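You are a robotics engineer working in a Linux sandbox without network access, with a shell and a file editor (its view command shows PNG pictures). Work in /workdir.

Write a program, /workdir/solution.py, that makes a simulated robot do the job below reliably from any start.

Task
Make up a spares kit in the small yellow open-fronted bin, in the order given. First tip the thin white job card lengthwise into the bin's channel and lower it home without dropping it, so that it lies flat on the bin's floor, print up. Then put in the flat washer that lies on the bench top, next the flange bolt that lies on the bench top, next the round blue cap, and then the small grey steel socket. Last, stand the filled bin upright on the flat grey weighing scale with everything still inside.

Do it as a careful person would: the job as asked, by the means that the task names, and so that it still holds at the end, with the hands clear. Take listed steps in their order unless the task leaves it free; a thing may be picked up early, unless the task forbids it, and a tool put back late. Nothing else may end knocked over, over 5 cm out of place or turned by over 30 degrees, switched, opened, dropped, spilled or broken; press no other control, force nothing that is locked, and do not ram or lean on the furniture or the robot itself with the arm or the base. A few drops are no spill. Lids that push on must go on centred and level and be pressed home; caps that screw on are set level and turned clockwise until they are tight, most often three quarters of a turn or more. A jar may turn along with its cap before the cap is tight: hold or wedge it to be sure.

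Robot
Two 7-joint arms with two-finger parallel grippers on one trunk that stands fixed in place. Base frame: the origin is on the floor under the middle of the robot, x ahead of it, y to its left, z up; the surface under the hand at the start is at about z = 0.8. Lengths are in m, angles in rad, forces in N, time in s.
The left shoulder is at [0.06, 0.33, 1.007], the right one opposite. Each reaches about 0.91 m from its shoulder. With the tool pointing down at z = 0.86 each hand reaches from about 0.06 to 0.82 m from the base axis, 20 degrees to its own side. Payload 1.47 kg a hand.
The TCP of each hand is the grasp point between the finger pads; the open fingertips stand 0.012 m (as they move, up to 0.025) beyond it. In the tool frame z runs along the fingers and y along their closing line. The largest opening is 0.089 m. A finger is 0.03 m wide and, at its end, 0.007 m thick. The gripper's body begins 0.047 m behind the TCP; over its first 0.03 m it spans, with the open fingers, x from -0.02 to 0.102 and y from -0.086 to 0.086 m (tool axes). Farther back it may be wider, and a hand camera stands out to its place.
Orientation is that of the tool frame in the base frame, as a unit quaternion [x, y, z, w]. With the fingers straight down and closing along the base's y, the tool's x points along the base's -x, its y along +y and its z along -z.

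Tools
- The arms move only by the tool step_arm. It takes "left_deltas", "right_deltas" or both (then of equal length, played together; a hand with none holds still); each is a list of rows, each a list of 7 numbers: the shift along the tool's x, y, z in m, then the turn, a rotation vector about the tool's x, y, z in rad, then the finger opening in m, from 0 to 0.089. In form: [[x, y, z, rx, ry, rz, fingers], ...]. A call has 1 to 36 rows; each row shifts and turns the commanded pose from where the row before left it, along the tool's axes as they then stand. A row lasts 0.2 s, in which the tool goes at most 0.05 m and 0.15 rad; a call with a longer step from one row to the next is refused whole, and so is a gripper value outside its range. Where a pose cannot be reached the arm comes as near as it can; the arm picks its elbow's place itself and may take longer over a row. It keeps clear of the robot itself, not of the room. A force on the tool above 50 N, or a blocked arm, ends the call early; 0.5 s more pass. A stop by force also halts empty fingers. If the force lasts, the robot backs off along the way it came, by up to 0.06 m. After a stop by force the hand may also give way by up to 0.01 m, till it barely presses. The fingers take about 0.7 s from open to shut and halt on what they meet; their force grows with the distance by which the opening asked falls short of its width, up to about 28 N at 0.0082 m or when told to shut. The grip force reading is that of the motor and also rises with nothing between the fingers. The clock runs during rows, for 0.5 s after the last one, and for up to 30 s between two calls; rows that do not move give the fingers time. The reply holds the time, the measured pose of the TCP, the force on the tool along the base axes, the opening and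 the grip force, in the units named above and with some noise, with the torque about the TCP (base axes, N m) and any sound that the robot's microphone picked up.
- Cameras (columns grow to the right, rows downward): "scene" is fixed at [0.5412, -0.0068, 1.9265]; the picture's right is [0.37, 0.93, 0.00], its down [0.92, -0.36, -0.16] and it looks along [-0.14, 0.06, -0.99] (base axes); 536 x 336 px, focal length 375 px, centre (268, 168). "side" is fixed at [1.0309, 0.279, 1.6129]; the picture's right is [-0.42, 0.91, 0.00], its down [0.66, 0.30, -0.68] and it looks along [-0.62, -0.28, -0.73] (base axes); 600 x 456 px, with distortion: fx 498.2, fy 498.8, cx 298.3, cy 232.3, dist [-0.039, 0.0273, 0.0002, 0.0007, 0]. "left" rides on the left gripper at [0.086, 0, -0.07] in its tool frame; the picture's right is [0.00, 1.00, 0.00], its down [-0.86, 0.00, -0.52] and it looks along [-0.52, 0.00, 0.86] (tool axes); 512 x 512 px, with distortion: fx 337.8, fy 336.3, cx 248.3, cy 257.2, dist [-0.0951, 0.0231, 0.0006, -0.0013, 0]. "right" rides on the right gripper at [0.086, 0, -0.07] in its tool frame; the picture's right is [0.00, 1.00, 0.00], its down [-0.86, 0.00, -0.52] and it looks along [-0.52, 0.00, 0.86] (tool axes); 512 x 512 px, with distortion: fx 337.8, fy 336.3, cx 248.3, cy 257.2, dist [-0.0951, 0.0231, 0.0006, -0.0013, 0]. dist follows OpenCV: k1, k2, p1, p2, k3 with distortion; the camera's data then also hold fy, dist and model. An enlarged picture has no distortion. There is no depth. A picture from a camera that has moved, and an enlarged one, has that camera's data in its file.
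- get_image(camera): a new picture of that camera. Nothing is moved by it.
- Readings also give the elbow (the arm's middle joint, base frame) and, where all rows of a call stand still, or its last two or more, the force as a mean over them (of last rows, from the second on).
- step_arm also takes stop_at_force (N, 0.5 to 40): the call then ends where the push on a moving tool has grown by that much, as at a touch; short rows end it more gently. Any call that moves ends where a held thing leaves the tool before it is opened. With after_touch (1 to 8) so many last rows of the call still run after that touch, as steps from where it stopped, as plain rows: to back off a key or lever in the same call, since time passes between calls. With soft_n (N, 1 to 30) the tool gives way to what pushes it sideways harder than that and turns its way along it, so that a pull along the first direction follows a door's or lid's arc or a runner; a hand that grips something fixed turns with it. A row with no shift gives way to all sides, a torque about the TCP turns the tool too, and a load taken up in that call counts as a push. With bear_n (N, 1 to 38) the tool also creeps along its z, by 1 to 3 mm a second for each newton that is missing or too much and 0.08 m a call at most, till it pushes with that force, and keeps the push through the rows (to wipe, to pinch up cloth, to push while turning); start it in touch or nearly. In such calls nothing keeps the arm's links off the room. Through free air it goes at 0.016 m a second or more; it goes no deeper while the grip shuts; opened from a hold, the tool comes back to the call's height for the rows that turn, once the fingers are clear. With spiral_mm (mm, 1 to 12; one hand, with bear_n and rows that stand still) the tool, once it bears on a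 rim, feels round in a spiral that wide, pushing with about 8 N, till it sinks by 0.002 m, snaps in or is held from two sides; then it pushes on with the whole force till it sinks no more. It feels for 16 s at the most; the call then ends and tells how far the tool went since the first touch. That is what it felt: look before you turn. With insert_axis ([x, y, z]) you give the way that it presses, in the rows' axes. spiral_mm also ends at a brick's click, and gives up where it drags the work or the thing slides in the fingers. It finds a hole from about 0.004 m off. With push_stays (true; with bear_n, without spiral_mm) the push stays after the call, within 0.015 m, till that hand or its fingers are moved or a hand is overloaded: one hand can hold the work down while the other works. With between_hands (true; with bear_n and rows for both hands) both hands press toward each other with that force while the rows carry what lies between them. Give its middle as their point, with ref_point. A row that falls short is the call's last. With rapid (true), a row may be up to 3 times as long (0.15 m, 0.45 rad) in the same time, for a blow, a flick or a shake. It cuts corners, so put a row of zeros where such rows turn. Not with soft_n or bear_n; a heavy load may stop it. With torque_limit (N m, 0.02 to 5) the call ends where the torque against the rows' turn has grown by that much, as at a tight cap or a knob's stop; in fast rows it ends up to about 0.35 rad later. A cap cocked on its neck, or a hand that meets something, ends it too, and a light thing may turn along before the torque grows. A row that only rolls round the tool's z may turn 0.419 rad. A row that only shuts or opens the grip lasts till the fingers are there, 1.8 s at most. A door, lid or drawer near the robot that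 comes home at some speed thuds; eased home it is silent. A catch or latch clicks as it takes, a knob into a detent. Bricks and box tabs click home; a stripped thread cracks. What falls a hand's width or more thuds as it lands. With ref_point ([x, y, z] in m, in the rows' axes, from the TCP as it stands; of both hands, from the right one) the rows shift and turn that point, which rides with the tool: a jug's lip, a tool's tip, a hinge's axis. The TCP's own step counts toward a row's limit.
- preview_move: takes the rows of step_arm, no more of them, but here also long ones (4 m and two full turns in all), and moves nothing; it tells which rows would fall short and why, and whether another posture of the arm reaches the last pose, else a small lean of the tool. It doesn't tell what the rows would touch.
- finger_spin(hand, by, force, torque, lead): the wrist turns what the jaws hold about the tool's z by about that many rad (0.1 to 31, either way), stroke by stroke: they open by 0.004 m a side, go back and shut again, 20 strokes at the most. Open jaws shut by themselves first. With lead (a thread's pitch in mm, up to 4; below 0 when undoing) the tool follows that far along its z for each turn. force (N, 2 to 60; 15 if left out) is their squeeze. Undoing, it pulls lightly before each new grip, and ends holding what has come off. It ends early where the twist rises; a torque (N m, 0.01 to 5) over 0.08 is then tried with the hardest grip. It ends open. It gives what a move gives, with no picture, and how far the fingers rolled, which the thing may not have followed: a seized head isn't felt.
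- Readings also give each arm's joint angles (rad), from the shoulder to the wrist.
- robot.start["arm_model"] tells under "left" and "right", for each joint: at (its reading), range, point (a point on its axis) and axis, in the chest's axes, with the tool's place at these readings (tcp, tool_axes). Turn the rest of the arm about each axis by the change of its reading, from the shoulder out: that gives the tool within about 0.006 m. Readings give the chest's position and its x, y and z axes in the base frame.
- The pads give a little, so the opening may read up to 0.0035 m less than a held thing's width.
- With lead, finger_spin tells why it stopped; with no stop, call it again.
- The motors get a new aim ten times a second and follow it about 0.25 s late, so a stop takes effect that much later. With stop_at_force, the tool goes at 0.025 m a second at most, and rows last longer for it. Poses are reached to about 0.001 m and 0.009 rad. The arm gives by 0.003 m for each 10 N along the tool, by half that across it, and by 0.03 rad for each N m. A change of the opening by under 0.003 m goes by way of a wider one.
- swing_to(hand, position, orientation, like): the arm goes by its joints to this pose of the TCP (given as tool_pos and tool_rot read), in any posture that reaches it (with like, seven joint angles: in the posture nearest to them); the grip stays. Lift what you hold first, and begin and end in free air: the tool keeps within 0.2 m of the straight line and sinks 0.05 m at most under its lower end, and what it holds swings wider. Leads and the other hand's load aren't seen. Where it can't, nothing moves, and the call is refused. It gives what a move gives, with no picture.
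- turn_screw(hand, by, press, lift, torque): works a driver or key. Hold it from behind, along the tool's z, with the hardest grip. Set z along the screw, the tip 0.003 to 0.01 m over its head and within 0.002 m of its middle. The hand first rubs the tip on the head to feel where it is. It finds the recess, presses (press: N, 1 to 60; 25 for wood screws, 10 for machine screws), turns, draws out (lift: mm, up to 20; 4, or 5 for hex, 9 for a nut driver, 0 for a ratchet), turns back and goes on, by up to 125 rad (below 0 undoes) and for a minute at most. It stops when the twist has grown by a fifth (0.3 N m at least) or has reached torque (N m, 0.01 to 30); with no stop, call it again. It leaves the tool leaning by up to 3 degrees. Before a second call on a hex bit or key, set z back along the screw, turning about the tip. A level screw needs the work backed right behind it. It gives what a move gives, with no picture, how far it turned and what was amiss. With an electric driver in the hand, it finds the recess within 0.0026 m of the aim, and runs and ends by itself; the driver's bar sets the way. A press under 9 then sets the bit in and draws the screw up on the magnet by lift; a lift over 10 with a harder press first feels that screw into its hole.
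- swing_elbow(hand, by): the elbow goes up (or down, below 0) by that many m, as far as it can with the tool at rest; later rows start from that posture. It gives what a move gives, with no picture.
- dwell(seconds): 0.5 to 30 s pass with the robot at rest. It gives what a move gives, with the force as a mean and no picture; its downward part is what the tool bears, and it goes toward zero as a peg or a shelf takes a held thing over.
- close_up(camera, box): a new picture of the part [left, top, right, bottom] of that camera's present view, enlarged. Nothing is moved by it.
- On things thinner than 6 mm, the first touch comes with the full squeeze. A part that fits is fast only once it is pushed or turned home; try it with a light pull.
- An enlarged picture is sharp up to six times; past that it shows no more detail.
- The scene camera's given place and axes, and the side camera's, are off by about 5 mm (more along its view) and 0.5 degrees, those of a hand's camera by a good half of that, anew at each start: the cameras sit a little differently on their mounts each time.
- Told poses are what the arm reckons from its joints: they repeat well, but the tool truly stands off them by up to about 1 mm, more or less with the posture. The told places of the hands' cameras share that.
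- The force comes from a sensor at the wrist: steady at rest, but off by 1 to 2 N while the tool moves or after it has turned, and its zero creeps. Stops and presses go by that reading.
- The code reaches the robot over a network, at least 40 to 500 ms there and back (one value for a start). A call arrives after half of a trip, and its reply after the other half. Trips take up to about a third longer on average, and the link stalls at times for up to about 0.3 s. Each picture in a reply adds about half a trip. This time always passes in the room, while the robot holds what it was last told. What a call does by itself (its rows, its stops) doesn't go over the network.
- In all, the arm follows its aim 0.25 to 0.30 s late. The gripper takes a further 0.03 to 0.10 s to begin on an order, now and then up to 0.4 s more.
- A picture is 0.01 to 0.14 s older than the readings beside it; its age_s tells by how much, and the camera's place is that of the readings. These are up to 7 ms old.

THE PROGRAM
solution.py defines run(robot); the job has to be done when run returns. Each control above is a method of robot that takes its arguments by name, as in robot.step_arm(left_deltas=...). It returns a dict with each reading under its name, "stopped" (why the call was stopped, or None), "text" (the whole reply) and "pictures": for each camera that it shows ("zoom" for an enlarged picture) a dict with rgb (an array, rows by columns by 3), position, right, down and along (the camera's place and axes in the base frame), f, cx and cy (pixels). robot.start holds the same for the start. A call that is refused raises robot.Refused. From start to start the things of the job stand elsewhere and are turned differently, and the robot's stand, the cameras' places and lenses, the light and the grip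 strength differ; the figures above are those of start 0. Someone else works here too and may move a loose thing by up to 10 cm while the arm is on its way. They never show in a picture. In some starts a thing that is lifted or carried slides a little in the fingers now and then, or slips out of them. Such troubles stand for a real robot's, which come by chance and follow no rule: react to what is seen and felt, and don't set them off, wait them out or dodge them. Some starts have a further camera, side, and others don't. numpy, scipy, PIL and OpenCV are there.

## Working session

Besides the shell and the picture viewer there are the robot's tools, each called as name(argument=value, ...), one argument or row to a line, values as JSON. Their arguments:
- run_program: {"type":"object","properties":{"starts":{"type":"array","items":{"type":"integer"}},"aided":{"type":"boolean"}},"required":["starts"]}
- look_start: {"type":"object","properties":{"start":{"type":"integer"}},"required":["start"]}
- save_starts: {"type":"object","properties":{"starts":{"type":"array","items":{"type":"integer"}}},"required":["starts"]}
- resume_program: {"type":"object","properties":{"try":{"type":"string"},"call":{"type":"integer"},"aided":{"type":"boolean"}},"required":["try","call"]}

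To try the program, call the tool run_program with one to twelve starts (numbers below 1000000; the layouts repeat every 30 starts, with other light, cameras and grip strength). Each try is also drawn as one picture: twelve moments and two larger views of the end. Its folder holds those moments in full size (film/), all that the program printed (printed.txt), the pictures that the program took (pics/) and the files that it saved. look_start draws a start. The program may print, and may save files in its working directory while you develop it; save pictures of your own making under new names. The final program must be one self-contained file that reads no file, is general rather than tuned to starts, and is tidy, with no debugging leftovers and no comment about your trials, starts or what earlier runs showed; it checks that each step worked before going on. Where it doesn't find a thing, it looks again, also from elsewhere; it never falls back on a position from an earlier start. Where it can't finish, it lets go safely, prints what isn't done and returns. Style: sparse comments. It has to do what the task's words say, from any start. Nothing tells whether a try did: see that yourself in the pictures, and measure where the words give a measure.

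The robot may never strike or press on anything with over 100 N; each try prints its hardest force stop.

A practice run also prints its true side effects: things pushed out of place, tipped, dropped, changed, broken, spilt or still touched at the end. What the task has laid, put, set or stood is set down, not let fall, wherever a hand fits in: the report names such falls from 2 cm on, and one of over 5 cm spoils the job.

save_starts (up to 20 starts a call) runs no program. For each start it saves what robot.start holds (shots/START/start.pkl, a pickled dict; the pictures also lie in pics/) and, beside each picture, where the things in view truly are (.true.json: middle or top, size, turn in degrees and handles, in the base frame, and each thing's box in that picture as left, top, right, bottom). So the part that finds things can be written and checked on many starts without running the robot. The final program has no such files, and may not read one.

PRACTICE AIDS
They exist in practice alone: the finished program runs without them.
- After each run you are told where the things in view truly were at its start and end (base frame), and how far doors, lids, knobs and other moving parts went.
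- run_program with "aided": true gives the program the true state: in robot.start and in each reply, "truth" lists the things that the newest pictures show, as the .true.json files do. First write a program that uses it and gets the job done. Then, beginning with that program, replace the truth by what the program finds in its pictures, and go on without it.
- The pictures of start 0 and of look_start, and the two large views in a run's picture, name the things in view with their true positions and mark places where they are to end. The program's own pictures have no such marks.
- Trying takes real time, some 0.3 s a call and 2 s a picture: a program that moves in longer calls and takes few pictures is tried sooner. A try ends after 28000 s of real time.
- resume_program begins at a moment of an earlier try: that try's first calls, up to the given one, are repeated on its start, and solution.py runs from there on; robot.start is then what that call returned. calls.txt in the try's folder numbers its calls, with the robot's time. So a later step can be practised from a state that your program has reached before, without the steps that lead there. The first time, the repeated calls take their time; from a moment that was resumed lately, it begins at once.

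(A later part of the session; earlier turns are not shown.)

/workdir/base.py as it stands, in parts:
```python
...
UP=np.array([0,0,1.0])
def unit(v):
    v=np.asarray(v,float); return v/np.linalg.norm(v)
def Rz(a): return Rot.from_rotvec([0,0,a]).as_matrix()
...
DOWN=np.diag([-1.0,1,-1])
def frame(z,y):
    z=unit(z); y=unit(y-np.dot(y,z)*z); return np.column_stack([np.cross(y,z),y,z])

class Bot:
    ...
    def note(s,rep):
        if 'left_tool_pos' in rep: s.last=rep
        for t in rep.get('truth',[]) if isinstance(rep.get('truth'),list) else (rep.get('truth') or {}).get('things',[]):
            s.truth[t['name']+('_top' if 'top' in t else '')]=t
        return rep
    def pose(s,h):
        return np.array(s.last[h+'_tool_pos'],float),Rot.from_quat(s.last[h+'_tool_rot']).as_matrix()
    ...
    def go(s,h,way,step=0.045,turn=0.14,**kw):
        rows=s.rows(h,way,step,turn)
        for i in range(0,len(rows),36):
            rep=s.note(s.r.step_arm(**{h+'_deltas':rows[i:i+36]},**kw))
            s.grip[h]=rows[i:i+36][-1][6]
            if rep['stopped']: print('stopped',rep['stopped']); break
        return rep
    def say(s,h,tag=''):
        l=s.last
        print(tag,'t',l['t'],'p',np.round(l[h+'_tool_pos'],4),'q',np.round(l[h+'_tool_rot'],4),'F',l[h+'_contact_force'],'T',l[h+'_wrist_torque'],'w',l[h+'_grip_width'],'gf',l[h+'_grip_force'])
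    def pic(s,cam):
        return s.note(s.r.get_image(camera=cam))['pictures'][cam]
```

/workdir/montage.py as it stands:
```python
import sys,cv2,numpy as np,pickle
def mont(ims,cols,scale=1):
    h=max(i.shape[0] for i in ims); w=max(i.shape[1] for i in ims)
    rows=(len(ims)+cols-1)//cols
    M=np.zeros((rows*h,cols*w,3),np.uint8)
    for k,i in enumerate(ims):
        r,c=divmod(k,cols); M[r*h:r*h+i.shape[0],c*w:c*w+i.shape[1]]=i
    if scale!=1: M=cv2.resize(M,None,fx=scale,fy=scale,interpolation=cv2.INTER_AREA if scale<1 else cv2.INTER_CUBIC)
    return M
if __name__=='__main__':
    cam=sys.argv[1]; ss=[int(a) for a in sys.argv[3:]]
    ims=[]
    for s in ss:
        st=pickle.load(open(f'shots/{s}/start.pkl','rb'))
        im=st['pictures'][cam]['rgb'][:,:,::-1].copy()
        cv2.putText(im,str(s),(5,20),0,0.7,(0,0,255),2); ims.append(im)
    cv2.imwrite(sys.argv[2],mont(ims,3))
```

```bash
cd /workdir; ls -R runs/003_start0 | head -50; cat runs/003_start0/calls.txt | cut -c1-200; cut -c1-400 runs/003_start0/printed.txt | head -70
```

```text
runs/003_start0:
calls.txt
film
film.png
pics
printed.txt
solution.py

runs/003_start0/film:
00_0s.png
01_0s.png
02_0s.png
03_6s.png
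04_6s.png
05_6s.png
06_6s.png
07_6s.png
08_6s.png
09_11s.png
10_11s.png
11_11s.png

runs/003_start0/pics:
000_left.json
000_left.png
000_right.json
000_right.png
000_scene.json
000_scene.png
000_side.json
000_side.png
003_left.json
003_left.png
006_left.json
006_left.png
007_zoom.json
007_zoom.png
009_left.json
009_left.png
011_left.json
011_left.png
012_side.json
012_side.png
1 1.8 s step_arm
2 3.8 s step_arm
3 3.9 s get_image
4 6.5 s step_arm
5 6.5 s get_image
6 6.6 s close_up
7 8.9 s step_arm
8 8.9 s get_image
9 11.2 s step_arm
10 11.2 s get_image
11 11.3 s get_image
12 11.4 s preview_move
13 11.4 s preview_move
dict_keys(['stopped', 'text', 't', 'left_tool_pos', 'left_tool_rot', 'left_contact_force', 'left_wrist_torque', 'left_grip_width', 'left_grip_force', 'left_joint angles', 'left_elbow', 'right_tool_pos', 'right_tool_rot', 'right_contact_force', 'right_wrist_torque', 'right_grip_width', 'right_grip_force', 'right_joint angles', 'right_elbow', 'chest position', 'chest axes', 'truth', 'pictures', 'arm
[{'name': 'job card', 'centre': [0.415, 0.367, 0.8], 'size': [0.127, 0.076, 0.0], 'yaw': -102.0, 'tilt': 0, 'foot_top_z': [0.8, 0.8]}, {'name': 'small bolt bin', 'top': [0.583, 0.05, 0.804], 'size': [0.081, 0.139], 'yaw': 180.0}, {'name': 'washer', 'centre': [0.409, 0.11, 0.801], 'size': [0.03, 0.026, 0.002], 'yaw': 178.0, 'tilt': 0, 'foot_top_z': [0.8, 0.802]}, {'name': 'flange bolt', 'centre': [
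t: 1.8
left_tool_pos: [0.332, 0.2076, 1.14]
left_tool_rot: [0.0, 1.0, 0.0, 0.0]
left_contact_force: [-0.5, -0.4, 0.3]
left_wrist_torque: [0.06, -0.06, -0.02]
left_grip_width: 0.0887
left_grip_force: 0.0
left_joint angles: [1.175, -0.672, -0.457, 2.046, -0.283, 1.71, -2.375]
left_elbow: [0.0249, 0.473, 1.266]
right_tool_pos: [0.3492, -0.3, 1.0999]
right_tool_rot: [0.0, 1.0, 0.001, 0.0]
right_contact_force: [-0.1, 0.1, 0.1]
right_wrist_torque: [-0.02, -0.02, 0.0]
right_grip_width: 0.0887
right_grip_force: 0.1
right_joint angles: [0.806, -0.728, -0.447, 2.201, -0.29, 1.614, -2.691]
right_elbow: [-0.0338, -0.4611, 1.2569]
right joints allow a turn about the tool's z of: [6.283, -1.571]
chest position: [0.0001, -0.0, 1.0068]
chest axes: [[1.0, -0.0001, 0.0], [0.0001, 1.0, 0.0], [0.0, 0.0, 1.0]]
dict_keys([])
t: 3.8
left_tool_pos: [0.444, 0.3677, 0.9003]
left_tool_rot: [0.001, 1.0, 0.0, -0.003]
left_contact_force: [0.1, 0.0, 0.3]
left_wrist_torque: [0.0, 0.01, 0.0]
left_grip_width: 0.0887
left_grip_force: 0.1
left_joint angles: [1.19, -0.557, -1.206, 2.41, -0.606, 1.045, -2.761]
left_elbow: [0.0541, 0.4771, 1.2659]
right_tool_pos: [0.3495, -0.2995, 1.1]
right_tool_rot: [0.0, 1.0, 0.0, 0.0]
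right_contact_force: [0.2, 0.1, -0.2]
right_wrist_torque: [-0.02, 0.01, 0.0]
right_grip_width: 0.0887
right_grip_force: 0.1
right_joint angles: [0.806, -0.726, -0.445, 2.201, -0.29, 1.614, -2.69]
right_elbow: [-0.034, -0.4609, 1.2579]
left joints allow a turn about the tool's z of: [0.524, -6.283]
chest position: [0.0002, -0.0, 1.0068]
chest axes: [[1.0, 0.0, -0.0001], [0.0, 1.0, 0.0], [0.0001, 0.0, 1.0]]
taken dict_keys(['stopped', 'text', 'taken', 'truth', 'pictures'])
 t 6.5 p [0.6133 0.0515 0.9602] q [0.001 1.    0.    0.001] F [-0.1, -0.4, 0.4] T [0.04, 0.0, 0.0] w 0.0887 gf 0.1
2.82 times; it has an f, cx and cy of its own {'position': array([1.0309, 0.279 , 1.6129]), 'right': array([-0.4156,  0.9095,  0.    ]), 'down': array([ 0.6628,  0.3029, -0.6848]), 'along': array([-0.6228, -0.2846, -0.7288]), 'f': 1403.8, 'cx': 352.0, 'cy': -50.0, 'age_s': 0.051} (453, 600, 3)
 t 8.9 p [0.5946 0.1036 0.9601] q [ 0.479  0.878 -0.003  0.003] F [0.1, -0.2, 0.1] T [0.01, 0.04, -0.01] w 0.0887 gf 0.0
 t 11.2 p [0.3993 0.1988 1.0001] q [-0.004  1.     0.004  0.004] F [0.1, 0.2, 0.3] T [-0.02, 0.01, -0.02] w 0.0 gf 23.1
every row is in reach
{'stopped': None, 'text': 'every row is in reach', 'every row is in reach': '', 'truth': [{'name': 'job card', 'centre': [0.415, 0.367, 0.8], 'size': [0.127, 0.076, 0.0], 'yaw': -102.0, 'tilt': 0, 'foot_top_z': [0.8, 0.8]}, {'name': 'small bolt bin', 'top': [0.583, 0.05, 0.804], 'size': [0.081, 0.139], 'yaw': 180.0}, {'name': 'washer', 'centre': [0.409, 0.11, 0.801], 'size': [0.03, 0.026, 0.002], 
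```

```bash
cd /workdir; cat > m.py <<'E'
import sys,cv2
from montage import mont
out,cols,scale=sys.argv[1],int(sys.argv[2]),float(sys.argv[3])
ims=[]
for f in sys.argv[4:]:
    im=cv2.imread(f); cv2.putText(im,f.split('/')[-1][:-4],(5,20),0,0.6,(0,0,255),2); ims.append(im)
cv2.imwrite(out,mont(ims,cols,scale))
E
P=runs/003_start0/pics; python3 m.py v/a.png 3 1 $P/003_left.png $P/006_left.png $P/007_zoom.png $P/009_left.png $P/011_left.png $P/012_side.png
```

```text
(no output)
```

View /workdir/v/a.png

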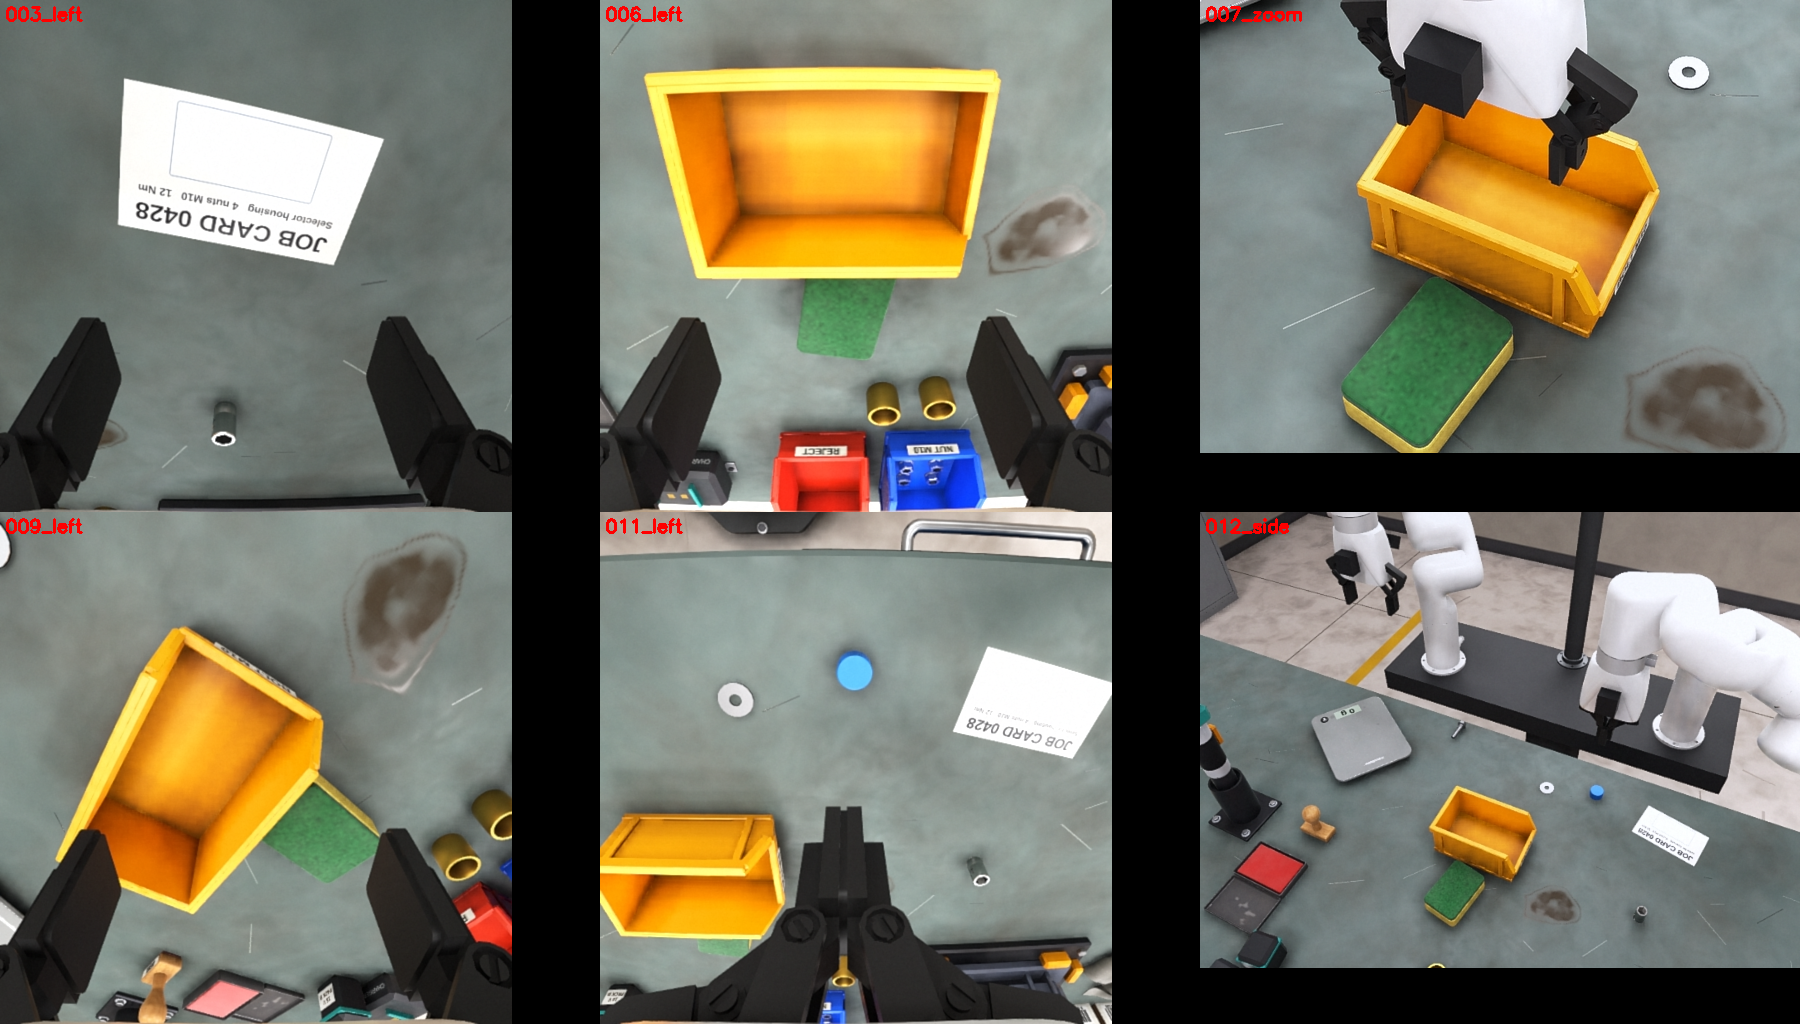

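```bash
cd /workdir; cat >> base.py <<'E'

def project(p,X):
    X=np.asarray(X,float); d=X-np.asarray(p['position']); z=d@np.asarray(p['along']); x=d@np.asarray(p['right'])/z; y=d@np.asarray(p['down'])/z
    if 'dist' in p:
        k1,k2,p1,p2,k3=p['dist']; r2=x*x+y*y; g=1+k1*r2+k2*r2**2+k3*r2**3
        x,y=x*g+2*p1*x*y+p2*(r2+2*x*x), y*g+p1*(r2+2*y*y)+2*p2*x*y
    return np.stack([p['cx']+p['f']*x,p['cy']+p.get('fy',p['f'])*y],-1)
def zoom_at(b,cam,X,half):
    p=b.r.start['pictures'][cam]; u,v=project(p,X); d=np.linalg.norm(np.asarray(X)-p['position']); r=half/d*p['f']
    H,W=p['rgb'].shape[:2]
    return b.r.close_up(camera=cam,box=[int(max(0,u-r*W/H)),int(max(0,v-r)),int(min(W,u+r*W/H)),int(min(H,v+r))])['pictures']['zoom']
E
cat > e1.py <<'E'
def run(robot):
    b=Bot(robot); log=[]
    b.go('right',[((0.35,-0.3,1.1),DOWN)])
    P=np.array([0.45,0.2,1.05]); cam=robot.start['pictures']['side']
    v=unit(P-cam['position']); hz=unit(np.cross(v,UP)); dn=np.cross(v,hz); dn*=-np.sign(dn[2])
    for y in (np.array([0,1,0.]),np.array([-1,0,0.])):
        yy=hz*np.sign(hz@y) if y[1] else v
        R=frame(dn,yy)
        for g in ((0.089,0.04,0.0) if y[1] else (0.0,)):
            b.go('left',[(P,R,g),(None,None,g,3)]); b.say('left')
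            z=zoom_at(b,'side',P-0.06*R[:,2],0.11); log.append((b.pose('left'),g,z))
    pickle.dump(log,open('grip.pkl','wb'))
    b.go('left',[((0.5,0.25,0.9),DOWN,0.089)])
    for g in (0.089,0.08,0.07,0.06,0.045,0.03,0.015,0.0):
        b.go('left',[((0.5,0.25,0.83),DOWN,g),(None,None,g,3)])
        r=b.go('left',[((0.5,0.25,0.805),DOWN,g)],step=0.001,stop_at_force=2)
        b.say('left',g)
        r=b.note(robot.dwell(seconds=0.5)); b.say('left','  ')
    print(r['text'])
E
cat base.py e1.py > solution.py
```

```text
(no output)
```

run_program(
  starts=[0],
)

```text
start 0: the program ran to its end; ended at 58 s after 34 calls; force stops 0; side effects: none; picture: runs/004_start0/film.png
truly, at the start (base frame, m): job card middle [0.415, 0.367, 0.8], turned -102.0 degrees; small bolt bin top [0.583, 0.05, 0.804], turned 180.0 degrees; washer middle [0.409, 0.11, 0.801], turned 178.0 degrees; flange bolt middle [0.341, -0.132, 0.808], turned 87.0 degrees; new breather cap middle [0.383, 0.208, 0.808], turned 68.0 degrees; socket middle [0.605, 0.351, 0.814], turned -10.0 degrees; small bolt bin middle [0.583, 0.052, 0.837], turned 180.0 degrees; bench scale middle [0.456, -0.319, 0.809], turned -36.0 degrees
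truly, at the end (base frame, m): job card middle [0.415, 0.367, 0.8], turned -102.0 degrees; small bolt bin top [0.583, 0.05, 0.804], turned 180.0 degrees; washer middle [0.409, 0.11, 0.801], turned 178.0 degrees; flange bolt middle [0.341, -0.132, 0.808], turned 87.0 degrees; new breather cap middle [0.383, 0.208, 0.808], turned 68.0 degrees; socket middle [0.605, 0.351, 0.814], turned -10.0 degrees; small bolt bin middle [0.583, 0.052, 0.837], turned 180.0 degrees; bench scale middle [0.456, -0.319, 0.809], turned -36.0 degrees; left bench drawer middle [0.494, 0.35, 0.675], slid to 0.0 (shut 0.0, open 0.38); sponge middle [0.7, 0.05, 0.816]; bench scale tare button middle [0.451, -0.421, 0.819], slid to -0.0 (shut 0.0, open 0.002); bronze bush middle [0.82, 0.2, 0.815], turned -90.0 degrees; bronze bush middle [0.828, 0.145, 0.815], turned -90.0 degrees; front right nut middle [0.834, 0.328, 0.929], turned -90.0 degrees; bronze bush middle [0.836, 0.09, 0.815], turned -90.0 degrees; nutrunner trigger middle [0.694, -0.41, 1.003], slid to -0.0 (shut 0.0, open 0.004)
truly, parts that move: bench scale tare button slides from 0 (shut) to 2 (open) mm: -0 at the start, -0 to -0 on the way, -0 at the end; nutrunner trigger slides from 0 (shut) to 4 (open) mm: -0 at the start, -0 to -0 on the way, -0 at the end; left bench drawer slides from 0 (shut) to 380 (open) mm: 0 at the start, 0 to 0 on the way, 0 at the end
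T [-0.01, 0.02, 0.0] w 0.06 gf 0.1
stopped stopped in row 8 (left hand): the force on the tool changed by as much as was asked; the commanded pose now lies on the row's line, as far along as the tool got
0.045 t 43.1 p [0.4993 0.25   0.8238] q [0.    1.    0.    0.002] F [0.3, 0.1, 0.3] T [0.0, 0.03, -0.01] w 0.0452 gf 0.0
   t 44.2 p [0.4993 0.25   0.8238] q [0.    1.    0.    0.002] F [0.2, 0.2, 0.3] T [-0.02, 0.05, 0.0] w 0.0452 gf 0.1
stopped stopped in row 7 (left hand): the force on the tool changed by as much as was asked; the commanded pose now lies on the row's line, as far along as the tool got
0.03 t 47.5 p [0.5008 0.2503 0.8251] q [-0.001  1.    -0.002 -0.004] F [0.3, 0.3, 0.3] T [0.0, 0.04, 0.01] w 0.03 gf 0.0
   t 48.6 p [0.5009 0.2502 0.8251] q [-0.001  1.    -0.003 -0.004] F [0.4, 0.0, 0.1] T [0.02, 0.07, 0.01] w 0.03 gf 0.0
stopped stopped in row 7 (left hand): the force on the tool changed by as much as was asked; the commanded pose now lies on the row's line, as far along as the tool got
0.015 t 52.0 p [0.4994 0.2496 0.8252] q [-0.001  1.     0.     0.001] F [-0.3, -0.2, 0.2] T [0.04, -0.03, 0.01] w 0.0152 gf 0.2
   t 53.0 p [0.4994 0.2497 0.8252] q [-0.001  1.     0.     0.002] F [0.0, -0.4, 0.0] T [0.04, 0.0, 0.01] w 0.0152 gf 0.0
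stopped stopped in row 8 (left hand): the force on the tool changed by as much as was asked; the commanded pose now lies on the row's line, as far along as the tool got
0.0 t 56.5 p [0.5001 0.2504 0.8243] q [ 0.     1.     0.002 -0.003] F [-0.2, -0.1, 0.3] T [0.01, -0.03, -0.01] w 0.0 gf 22.3
   t 57.6 p [0.5002 0.2503 0.8243] q [ 0.     1.     0.002 -0.003] F [-0.3, -0.2, 0.4] T [0.03, -0.03, -0.01] w 0.0 gf 22.5
t: 57.6
left_tool_pos: [0.5002, 0.2503, 0.8243]
left_tool_rot: [0.0, 1.0, 0.002, -0.003]
left_contact_force: [-0.3, -0.2, 0.4]
left_mean force: [-0.21, -0.13, 0.64]
left_wrist_torque: [0.03, -0.03, -0.01]
left_grip_width: 0.0
left_grip_force: 22.5
left_joint angles: [2.094, -0.483, -1.883, 2.271, -0.646, 0.829, -2.494]
left_elbow: [0.1789, 0.435, 1.2589]
right_tool_pos: [0.3502, -0.2988, 1.1]
right_tool_rot: [0.0, 1.0, 0.0, 0.0]
right_contact_force: [0.0, 0.0, -0.2]
right_mean force: [-0.08, 0.07, -0.29]
right_wrist_torque: [0.0, -0.01, 0.0]
right_grip_width: 0.0887
right_grip_force: 0.0
right_joint angles: [0.808, -0.723, -0.445, 2.199, -0.29, 1.613, -2.69]
right_elbow: [-0.0328, -0.4601, 1.2579]
chest position: [0.0001, -0.0, 1.0068]
chest axes: [[1.0, 0.0, 0.0], [0.0, 1.0, 0.0], [0.0, 0.0, 1.0]]
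```

```bash
cd /workdir; grep -E "^(0|  )" runs/004_start0/printed.txt | cut -c1-140; ls runs/004_start0; cat > g.py <<'E'
from base import *
from montage import mont
L=pickle.load(open('runs/004_start0/grip.pkl','rb'))
ims=[]
for k,((p,R),g,z) in enumerate(L):
    im=z['rgb'][:,:,::-1].copy(); im=cv2.resize(im,None,fx=1.5,fy=1.5)
    ax=R[:,1] if k<3 else R[:,0]
    for a in np.arange(-0.1,0.101,0.02):
        for t in np.arange(-0.16,0.041,0.02):
            u=project(z,p+ax*a+R[:,2]*t)*1.5
            cv2.circle(im,tuple(np.int32(u)),3 if abs(a)+abs(t)<1e-6 else 1,(0,0,255),-1)
    ims.append(im)
cv2.imwrite('v/a.png',mont(ims,2))
E
python3 g.py
```

```text
0.089 t 21.3 p [0.4997 0.2492 0.8123] q [ 0.     1.     0.    -0.002] F [-0.2, 0.0, 0.4] T [0.02, -0.01, 0.01] w 0.0887 gf 0.5
   t 22.4 p [0.4998 0.2492 0.8124] q [ 0.     1.    -0.001 -0.002] F [0.0, -0.3, 0.3] T [0.05, 0.02, 0.01] w 0.0887 gf 0.1
0.08 t 27.6 p [0.4998 0.25   0.8159] q [0.    1.    0.    0.002] F [0.3, 0.2, 0.1] T [0.03, 0.04, -0.01] w 0.08 gf 0.2
   t 28.7 p [0.4999 0.2499 0.8159] q [0.    1.    0.    0.002] F [0.2, 0.1, 0.4] T [0.01, 0.05, 0.0] w 0.08 gf 0.5
0.07 t 33.2 p [0.4999 0.2498 0.8188] q [ 0.     1.     0.002 -0.003] F [-0.3, 0.2, 0.1] T [-0.01, -0.06, -0.01] w 0.07 gf 0.0
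   t 34.2 p [0.4999 0.2499 0.8189] q [ 0.     1.     0.002 -0.003] F [-0.2, 0.0, -0.1] T [-0.01, -0.02, -0.01] w 0.07 gf 0.0
0.06 t 38.5 p [0.5004 0.2503 0.8211] q [0.    1.    0.    0.002] F [0.5, -0.2, 0.7] T [0.03, 0.05, 0.0] w 0.06 gf 0.3
   t 39.5 p [0.5004 0.2503 0.8211] q [0.    1.    0.    0.002] F [0.1, 0.0, 0.3] T [-0.01, 0.02, 0.0] w 0.06 gf 0.1
0.045 t 43.1 p [0.4993 0.25   0.8238] q [0.    1.    0.    0.002] F [0.3, 0.1, 0.3] T [0.0, 0.03, -0.01] w 0.0452 gf 0.0
   t 44.2 p [0.4993 0.25   0.8238] q [0.    1.    0.    0.002] F [0.2, 0.2, 0.3] T [-0.02, 0.05, 0.0] w 0.0452 gf 0.1
0.03 t 47.5 p [0.5008 0.2503 0.8251] q [-0.001  1.    -0.002 -0.004] F [0.3, 0.3, 0.3] T [0.0, 0.04, 0.01] w 0.03 gf 0.0
   t 48.6 p [0.5009 0.2502 0.8251] q [-0.001  1.    -0.003 -0.004] F [0.4, 0.0, 0.1] T [0.02, 0.07, 0.01] w 0.03 gf 0.0
0.015 t 52.0 p [0.4994 0.2496 0.8252] q [-0.001  1.     0.     0.001] F [-0.3, -0.2, 0.2] T [0.04, -0.03, 0.01] w 0.0152 gf 0.2
   t 53.0 p [0.4994 0.2497 0.8252] q [-0.001  1.     0.     0.002] F [0.0, -0.4, 0.0] T [0.04, 0.0, 0.01] w 0.0152 gf 0.0
0.0 t 56.5 p [0.5001 0.2504 0.8243] q [ 0.     1.     0.002 -0.003] F [-0.2, -0.1, 0.3] T [0.01, -0.03, -0.01] w 0.0 gf 22.3
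   t 57.6 p [0.5002 0.2503 0.8243] q [ 0.     1.     0.002 -0.003] F [-0.3, -0.2, 0.4] T [0.03, -0.03, -0.01] w 0.0 gf 22.5
calls.txt
film
film.png
grip.pkl
pics
printed.txt
solution.py
```

View /workdir/v/a.png

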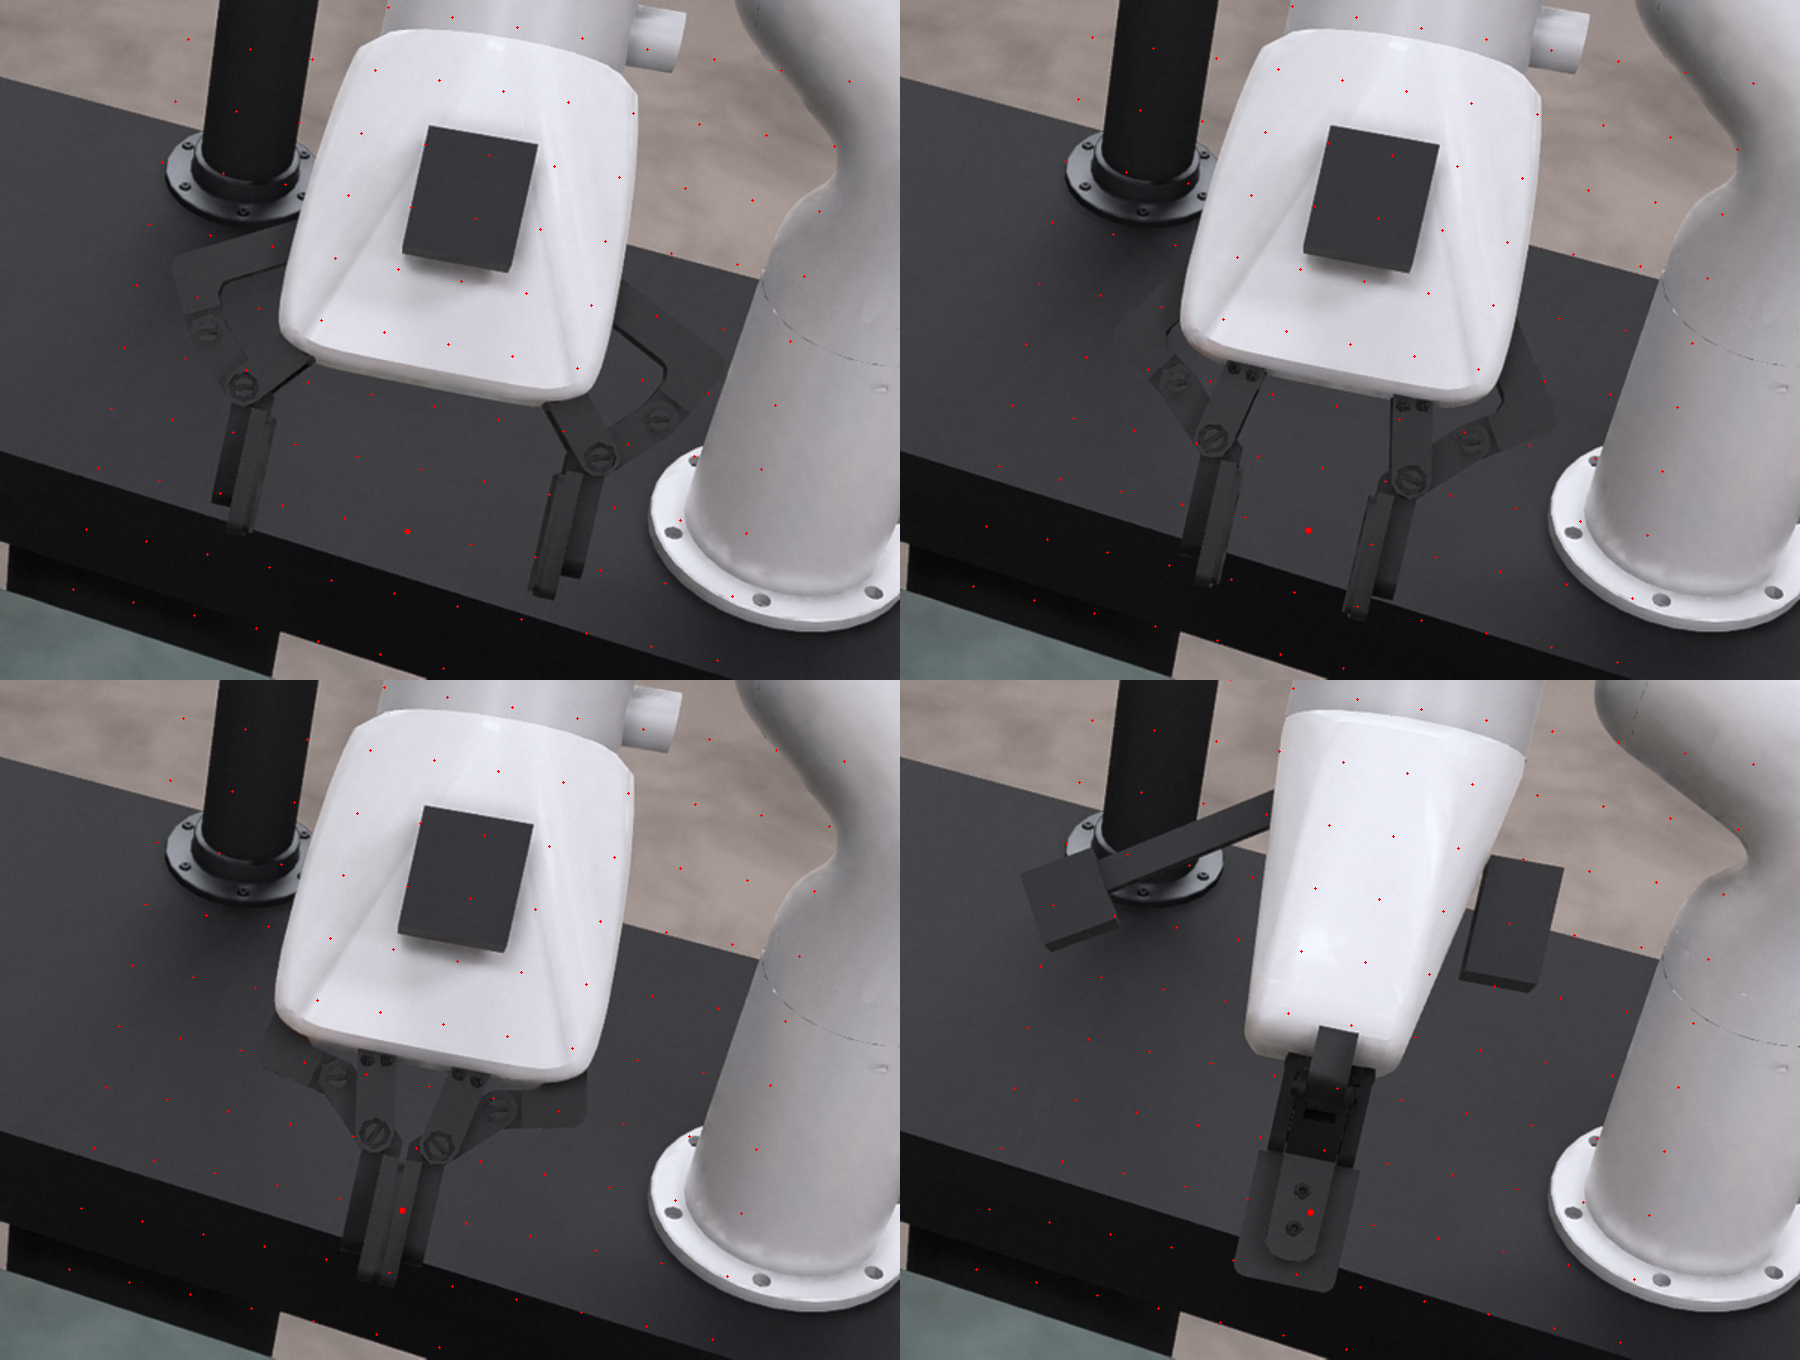

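```bash
cd /workdir; cat >> base.py <<'E'
def tip(g): return float(np.interp(g,[0,0.015,0.03,0.045,0.06,0.07,0.08,0.089],[0.0243,0.0252,0.0251,0.0238,0.0211,0.0188,0.0159,0.0123]))
E
cat > e1.py <<'E'
def run(robot):
    b=Bot(robot); T=b.truth
    c=np.array(T['job card']['centre']); a=np.radians(T['job card']['yaw']+180)
    R=Rz(a)@DOWN
    P=lambda z:np.array([c[0],c[1],z])
    b.go('left',[(P(0.85),R,0.085),(P(0.825),R,0.085)])
    b.go('left',[(P(0.805),R,0.085)],step=0.001,stop_at_force=2); b.say('left'); b.pic('left')
    z0=b.pose('left')[0][2]-tip(0.085)
    for g in (0.080,0.076,0.072,0.068,0.060,0.05):
        b.go('left',[(P(z0+tip(g)-0.0002),R,g),(None,None,g,2)]); b.say('left',g)
        b.pic('left'); print(b.truth['job card'])
    b.go('left',[(P(0.87),R,g)],step=0.01); b.say('left'); b.pic('left'); print(b.truth['job card'])
    zoom_at(b,'side',P(0.85),0.08)
E
cat base.py e1.py > solution.py
```

```text
(no output)
```

run_program(
  starts=[0],
  aided=true,
)

```text
start 0: the program ran to its end; ended at 16 s after 18 calls; force stops 0; side effects: none; picture: runs/005_start0/film.png
truly, at the start (base frame, m): job card middle [0.415, 0.367, 0.8], turned -102.0 degrees; small bolt bin top [0.583, 0.05, 0.804], turned 180.0 degrees; washer middle [0.409, 0.11, 0.801], turned 178.0 degrees; flange bolt middle [0.341, -0.132, 0.808], turned 87.0 degrees; new breather cap middle [0.383, 0.208, 0.808], turned 68.0 degrees; socket middle [0.605, 0.351, 0.814], turned -10.0 degrees; small bolt bin middle [0.583, 0.052, 0.837], turned 180.0 degrees; bench scale middle [0.456, -0.319, 0.809], turned -36.0 degrees
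truly, at the end (base frame, m): job card middle [0.418, 0.366, 0.8], turned -102.0 degrees; small bolt bin top [0.583, 0.05, 0.804], turned 180.0 degrees; washer middle [0.409, 0.11, 0.801], turned 178.0 degrees; flange bolt middle [0.341, -0.132, 0.808], turned 87.0 degrees; new breather cap middle [0.383, 0.208, 0.808], turned 68.0 degrees; socket middle [0.605, 0.351, 0.814], turned -10.0 degrees; small bolt bin middle [0.583, 0.052, 0.837], turned 180.0 degrees; bench scale middle [0.456, -0.319, 0.809], turned -36.0 degrees; left bench drawer middle [0.494, 0.35, 0.675], slid to 0.0 (shut 0.0, open 0.38); front right nut middle [0.834, 0.328, 0.929], turned -90.0 degrees; sponge middle [0.7, 0.05, 0.816]; bronze bush middle [0.82, 0.2, 0.815], turned -90.0 degrees; old breather cap middle [0.848, 0.42, 0.94], turned -90.0 degrees; front left nut middle [0.834, 0.512, 0.929], turned -90.0 degrees
truly, parts that move: left bench drawer slides from 0 (shut) to 380 (open) mm: 0 at the start, 0 to 0 on the way, 0 at the end
stopped stopped in row 14 (left hand): the force on the tool changed by as much as was asked; the commanded pose now lies on the row's line, as far along as the tool got
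 t 6.1 p [0.4152 0.3676 0.8139] q [-0.629  0.777  0.     0.001] F [0.5, -0.3, 0.2] T [0.04, 0.09, -0.01] w 0.0853 gf 0.5
0.08 t 7.4 p [0.4148 0.3668 0.8155] q [-0.629  0.777  0.001  0.   ] F [0.3, -0.3, -0.2] T [0.02, 0.07, 0.0] w 0.08 gf 0.2
{'name': 'job card', 'centre': [0.415, 0.367, 0.8], 'size': [0.127, 0.076, 0.0], 'yaw': -102.0, 'tilt': 0, 'foot_top_z': [0.8, 0.8]}
0.076 t 8.7 p [0.4148 0.3669 0.8168] q [-0.629  0.777  0.001  0.   ] F [-0.1, -0.4, -0.5] T [0.08, -0.01, -0.01] w 0.076 gf 0.2
{'name': 'job card', 'centre': [0.415, 0.367, 0.8], 'size': [0.127, 0.076, 0.0], 'yaw': -102.0, 'tilt': 0, 'foot_top_z': [0.8, 0.8]}
0.072 t 10.6 p [0.415  0.3667 0.8181] q [-0.629  0.778  0.     0.   ] F [0.7, -0.3, 0.9] T [0.03, -0.01, 0.0] w 0.072 gf 0.9
{'name': 'job card', 'centre': [0.415, 0.367, 0.8], 'size': [0.127, 0.076, 0.0], 'yaw': -102.0, 'tilt': 0, 'foot_top_z': [0.8, 0.8]}
0.068 t 11.9 p [0.4153 0.3677 0.8194] q [-0.629  0.778  0.001 -0.001] F [0.2, 0.2, -0.3] T [-0.03, 0.01, -0.01] w 0.0675 gf 0.0
{'name': 'job card', 'centre': [0.415, 0.367, 0.8], 'size': [0.127, 0.076, 0.0], 'yaw': -102.0, 'tilt': 0, 'foot_top_z': [0.8, 0.8]}
0.06 t 13.2 p [0.4152 0.3665 0.8213] q [-0.63   0.777 -0.003  0.002] F [0.5, 0.4, 1.7] T [0.07, 0.07, -0.02] w 0.06 gf 0.2
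{'name': 'job card', 'centre': [0.416, 0.366, 0.8], 'size': [0.127, 0.076, 0.0], 'yaw': -102.0, 'tilt': 0, 'foot_top_z': [0.8, 0.8]}
0.05 t 14.5 p [0.4144 0.367  0.8227] q [-0.629  0.777  0.001 -0.001] F [-0.8, -0.7, 4.1] T [-0.03, 0.07, -0.01] w 0.05 gf 0.7
{'name': 'job card', 'centre': [0.418, 0.366, 0.8], 'size': [0.127, 0.076, 0.0], 'yaw': -102.0, 'tilt': 0, 'foot_top_z': [0.8, 0.8]}
 t 16.2 p [0.4148 0.368  0.8696] q [-0.63   0.777  0.001  0.   ] F [0.1, -0.4, -0.3] T [0.07, 0.0, 0.01] w 0.05 gf 0.1
{'name': 'job card', 'centre': [0.418, 0.366, 0.8], 'size': [0.127, 0.076, 0.0], 'yaw': -102.0, 'tilt': 0, 'foot_top_z': [0.8, 0.8]}
```

```bash
cd /workdir; cat > e1.py <<'E'
def run(robot):
    b=Bot(robot); T=b.truth
    c=np.array(T['job card']['centre']); a=np.radians(T['job card']['yaw']+180)
    R=Rz(a)@DOWN
    P=lambda z:np.array([c[0],c[1],z])
    b.go('left',[(P(0.85),R,0.082),(P(0.822),R,0.082)])
    b.go('left',[(P(0.805),R,0.082)],step=0.001,stop_at_force=2); b.say('left')
    z0=b.pose('left')[0][2]-tip(0.082)
    r=b.note(robot.step_arm(left_deltas=[[0,0,0.0015,0,0,0,0.082]]*1+[[0,0,0,0,0,0,0.082]]*2)); b.say('left')
    g0=0.082
    for g in (0.078,0.074,0.070,0.066,0.060):
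        r=b.note(robot.step_arm(left_deltas=[[0,0,tip(g0)-tip(g),0,0,0,g]]*1+[[0,0,0,0,0,0,g]]*2)); b.say('left',g); g0=g
        b.pic('left'); print(b.truth['job card'])
    b.grip['left']=g
    b.go('left',[(P(0.87),R,g)],step=0.01); b.say('left'); b.pic('left'); print(b.truth['job card'])
    zoom_at(b,'side',P(0.85),0.08)
E
cat base.py e1.py > solution.py
```

```text
(no output)
```

run_program(
  starts=[0],
  aided=true,
)

```text
start 0: the program ran to its end; ended at 15 s after 16 calls; force stops 0; side effects: none; picture: runs/006_start0/film.png
truly, at the start (base frame, m): job card middle [0.415, 0.367, 0.8], turned -102.0 degrees; small bolt bin top [0.583, 0.05, 0.804], turned 180.0 degrees; washer middle [0.409, 0.11, 0.801], turned 178.0 degrees; flange bolt middle [0.341, -0.132, 0.808], turned 87.0 degrees; new breather cap middle [0.383, 0.208, 0.808], turned 68.0 degrees; socket middle [0.605, 0.351, 0.814], turned -10.0 degrees; small bolt bin middle [0.583, 0.052, 0.837], turned 180.0 degrees; bench scale middle [0.456, -0.319, 0.809], turned -36.0 degrees
truly, at the end (base frame, m): job card middle [0.417, 0.367, 0.8], turned -102.0 degrees; small bolt bin top [0.583, 0.05, 0.804], turned 180.0 degrees; washer middle [0.409, 0.11, 0.801], turned 178.0 degrees; flange bolt middle [0.341, -0.132, 0.808], turned 87.0 degrees; new breather cap middle [0.383, 0.208, 0.808], turned 68.0 degrees; socket middle [0.605, 0.351, 0.814], turned -10.0 degrees; small bolt bin middle [0.583, 0.052, 0.837], turned 180.0 degrees; bench scale middle [0.456, -0.319, 0.809], turned -36.0 degrees; left bench drawer middle [0.494, 0.35, 0.675], slid to 0.0 (shut 0.0, open 0.38); front right nut middle [0.834, 0.328, 0.929], turned -90.0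 degrees; sponge middle [0.7, 0.05, 0.816]; bronze bush middle [0.82, 0.2, 0.815], turned -90.0 degrees; old breather cap middle [0.848, 0.42, 0.94], turned -90.0 degrees; front left nut middle [0.834, 0.512, 0.929], turned -90.0 degrees
truly, parts that move: left bench drawer slides from 0 (shut) to 380 (open) mm: 0 at the start, 0 to 0 on the way, 0 at the end
stopped stopped in row 10 (left hand): the force on the tool changed by as much as was asked; the commanded pose now lies on the row's line, as far along as the tool got
 t 5.3 p [0.4149 0.3667 0.815 ] q [-0.629  0.777  0.     0.002] F [-0.1, -0.3, 0.4] T [0.03, 0.01, 0.01] w 0.082 gf 0.6
 t 6.5 p [0.4151 0.3667 0.8149] q [-0.629  0.777  0.001  0.   ] F [0.8, -0.7, 2.3] T [0.07, 0.17, 0.0] w 0.082 gf 0.6
0.078 t 7.7 p [0.4157 0.3665 0.8161] q [-0.629  0.777  0.001  0.   ] F [0.1, 0.2, 3.5] T [-0.05, 0.04, 0.0] w 0.078 gf 2.0
{'name': 'job card', 'centre': [0.415, 0.367, 0.8], 'size': [0.127, 0.076, 0.0], 'yaw': -102.0, 'tilt': 0, 'foot_top_z': [0.8, 0.8]}
0.074 t 8.8 p [0.4148 0.367  0.8174] q [-0.629  0.778  0.001  0.   ] F [0.3, -0.2, -0.1] T [0.0, 0.04, 0.01] w 0.0745 gf 0.1
{'name': 'job card', 'centre': [0.415, 0.367, 0.8], 'size': [0.127, 0.076, 0.0], 'yaw': -102.0, 'tilt': 0, 'foot_top_z': [0.8, 0.8]}
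0.07 t 10.1 p [0.4154 0.3669 0.8192] q [-0.629  0.778  0.001  0.001] F [0.0, 0.0, 1.4] T [0.0, 0.04, -0.01] w 0.0675 gf 0.8
{'name': 'job card', 'centre': [0.416, 0.367, 0.8], 'size': [0.127, 0.076, 0.0], 'yaw': -102.0, 'tilt': 0, 'foot_top_z': [0.8, 0.8]}
0.066 t 11.6 p [0.4154 0.367  0.8197] q [-0.629  0.778  0.001  0.001] F [0.8, 0.5, 1.4] T [0.01, 0.06, 0.01] w 0.066 gf 0.2
{'name': 'job card', 'centre': [0.417, 0.367, 0.8], 'size': [0.127, 0.076, 0.0], 'yaw': -102.0, 'tilt': 0, 'foot_top_z': [0.8, 0.8]}
0.06 t 12.9 p [0.4152 0.3668 0.8212] q [-0.629  0.778  0.001  0.001] F [0.3, 0.3, 0.5] T [-0.03, 0.04, 0.01] w 0.06 gf 0.2
{'name': 'job card', 'centre': [0.417, 0.366, 0.8], 'size': [0.127, 0.076, 0.0], 'yaw': -102.0, 'tilt': 0, 'foot_top_z': [0.8, 0.8]}
 t 14.6 p [0.4152 0.3675 0.8701] q [-0.629  0.778  0.001  0.001] F [-0.1, 0.2, 0.0] T [-0.03, -0.04, -0.01] w 0.06 gf 0.1
{'name': 'job card', 'centre': [0.417, 0.367, 0.8], 'size': [0.127, 0.076, 0.0], 'yaw': -102.0, 'tilt': 0, 'foot_top_z': [0.8, 0.8]}
```

```bash
cd /workdir; cat > e1.py <<'E'
def run(robot):
    b=Bot(robot); T=b.truth
    for F in (10,25):
        b.pic('left')
        c=np.array(T['job card']['centre']); a=np.radians(T['job card']['yaw']+180)
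        R=Rz(a)@DOWN
        P=lambda z:np.array([c[0],c[1],z])
        b.go('left',[(P(0.85),R,0.082),(P(0.818),R,0.082)])
        r=b.note(robot.step_arm(left_deltas=[[0,0,0,0,0,0,0.082]]*6,bear_n=F)); b.say('left',F)
        for g in (0.078,0.074,0.070):
            r=b.note(robot.step_arm(left_deltas=[[0,0,0,0,0,0,g]]*4,bear_n=F)); b.say('left',g); g0=g
        b.pic('left'); print(b.truth['job card'])
        b.grip['left']=g
        b.go('left',[(P(0.85),R,g)],step=0.01); b.say('left'); b.pic('left'); print(b.truth['job card'])
        if b.truth['job card']['centre'][2]>0.81: zoom_at(b,'side',P(0.85),0.08); return
    c=np.array(T['job card']['centre'])
    R=Rz(a-np.pi/2+0.3)@DOWN
    b.go('left',[(P(0.85),R,0.05),(P(0.826),R,0.05)])
    r=b.note(robot.step_arm(left_deltas=[[0,0,0,0,0,0,0.05]]*6,bear_n=5)); b.say('left','top')
    d=R.T@np.array([-0.005,0,0])
    r=b.note(robot.step_arm(left_deltas=[[*d,0,0,0,0.05]]*20,bear_n=5)); b.say('left','drag')
    b.pic('left'); print(b.truth['job card'])
    zoom_at(b,'side',b.pose('left')[0],0.08)
E
cat base.py e1.py > solution.py
```

```text
(no output)
```

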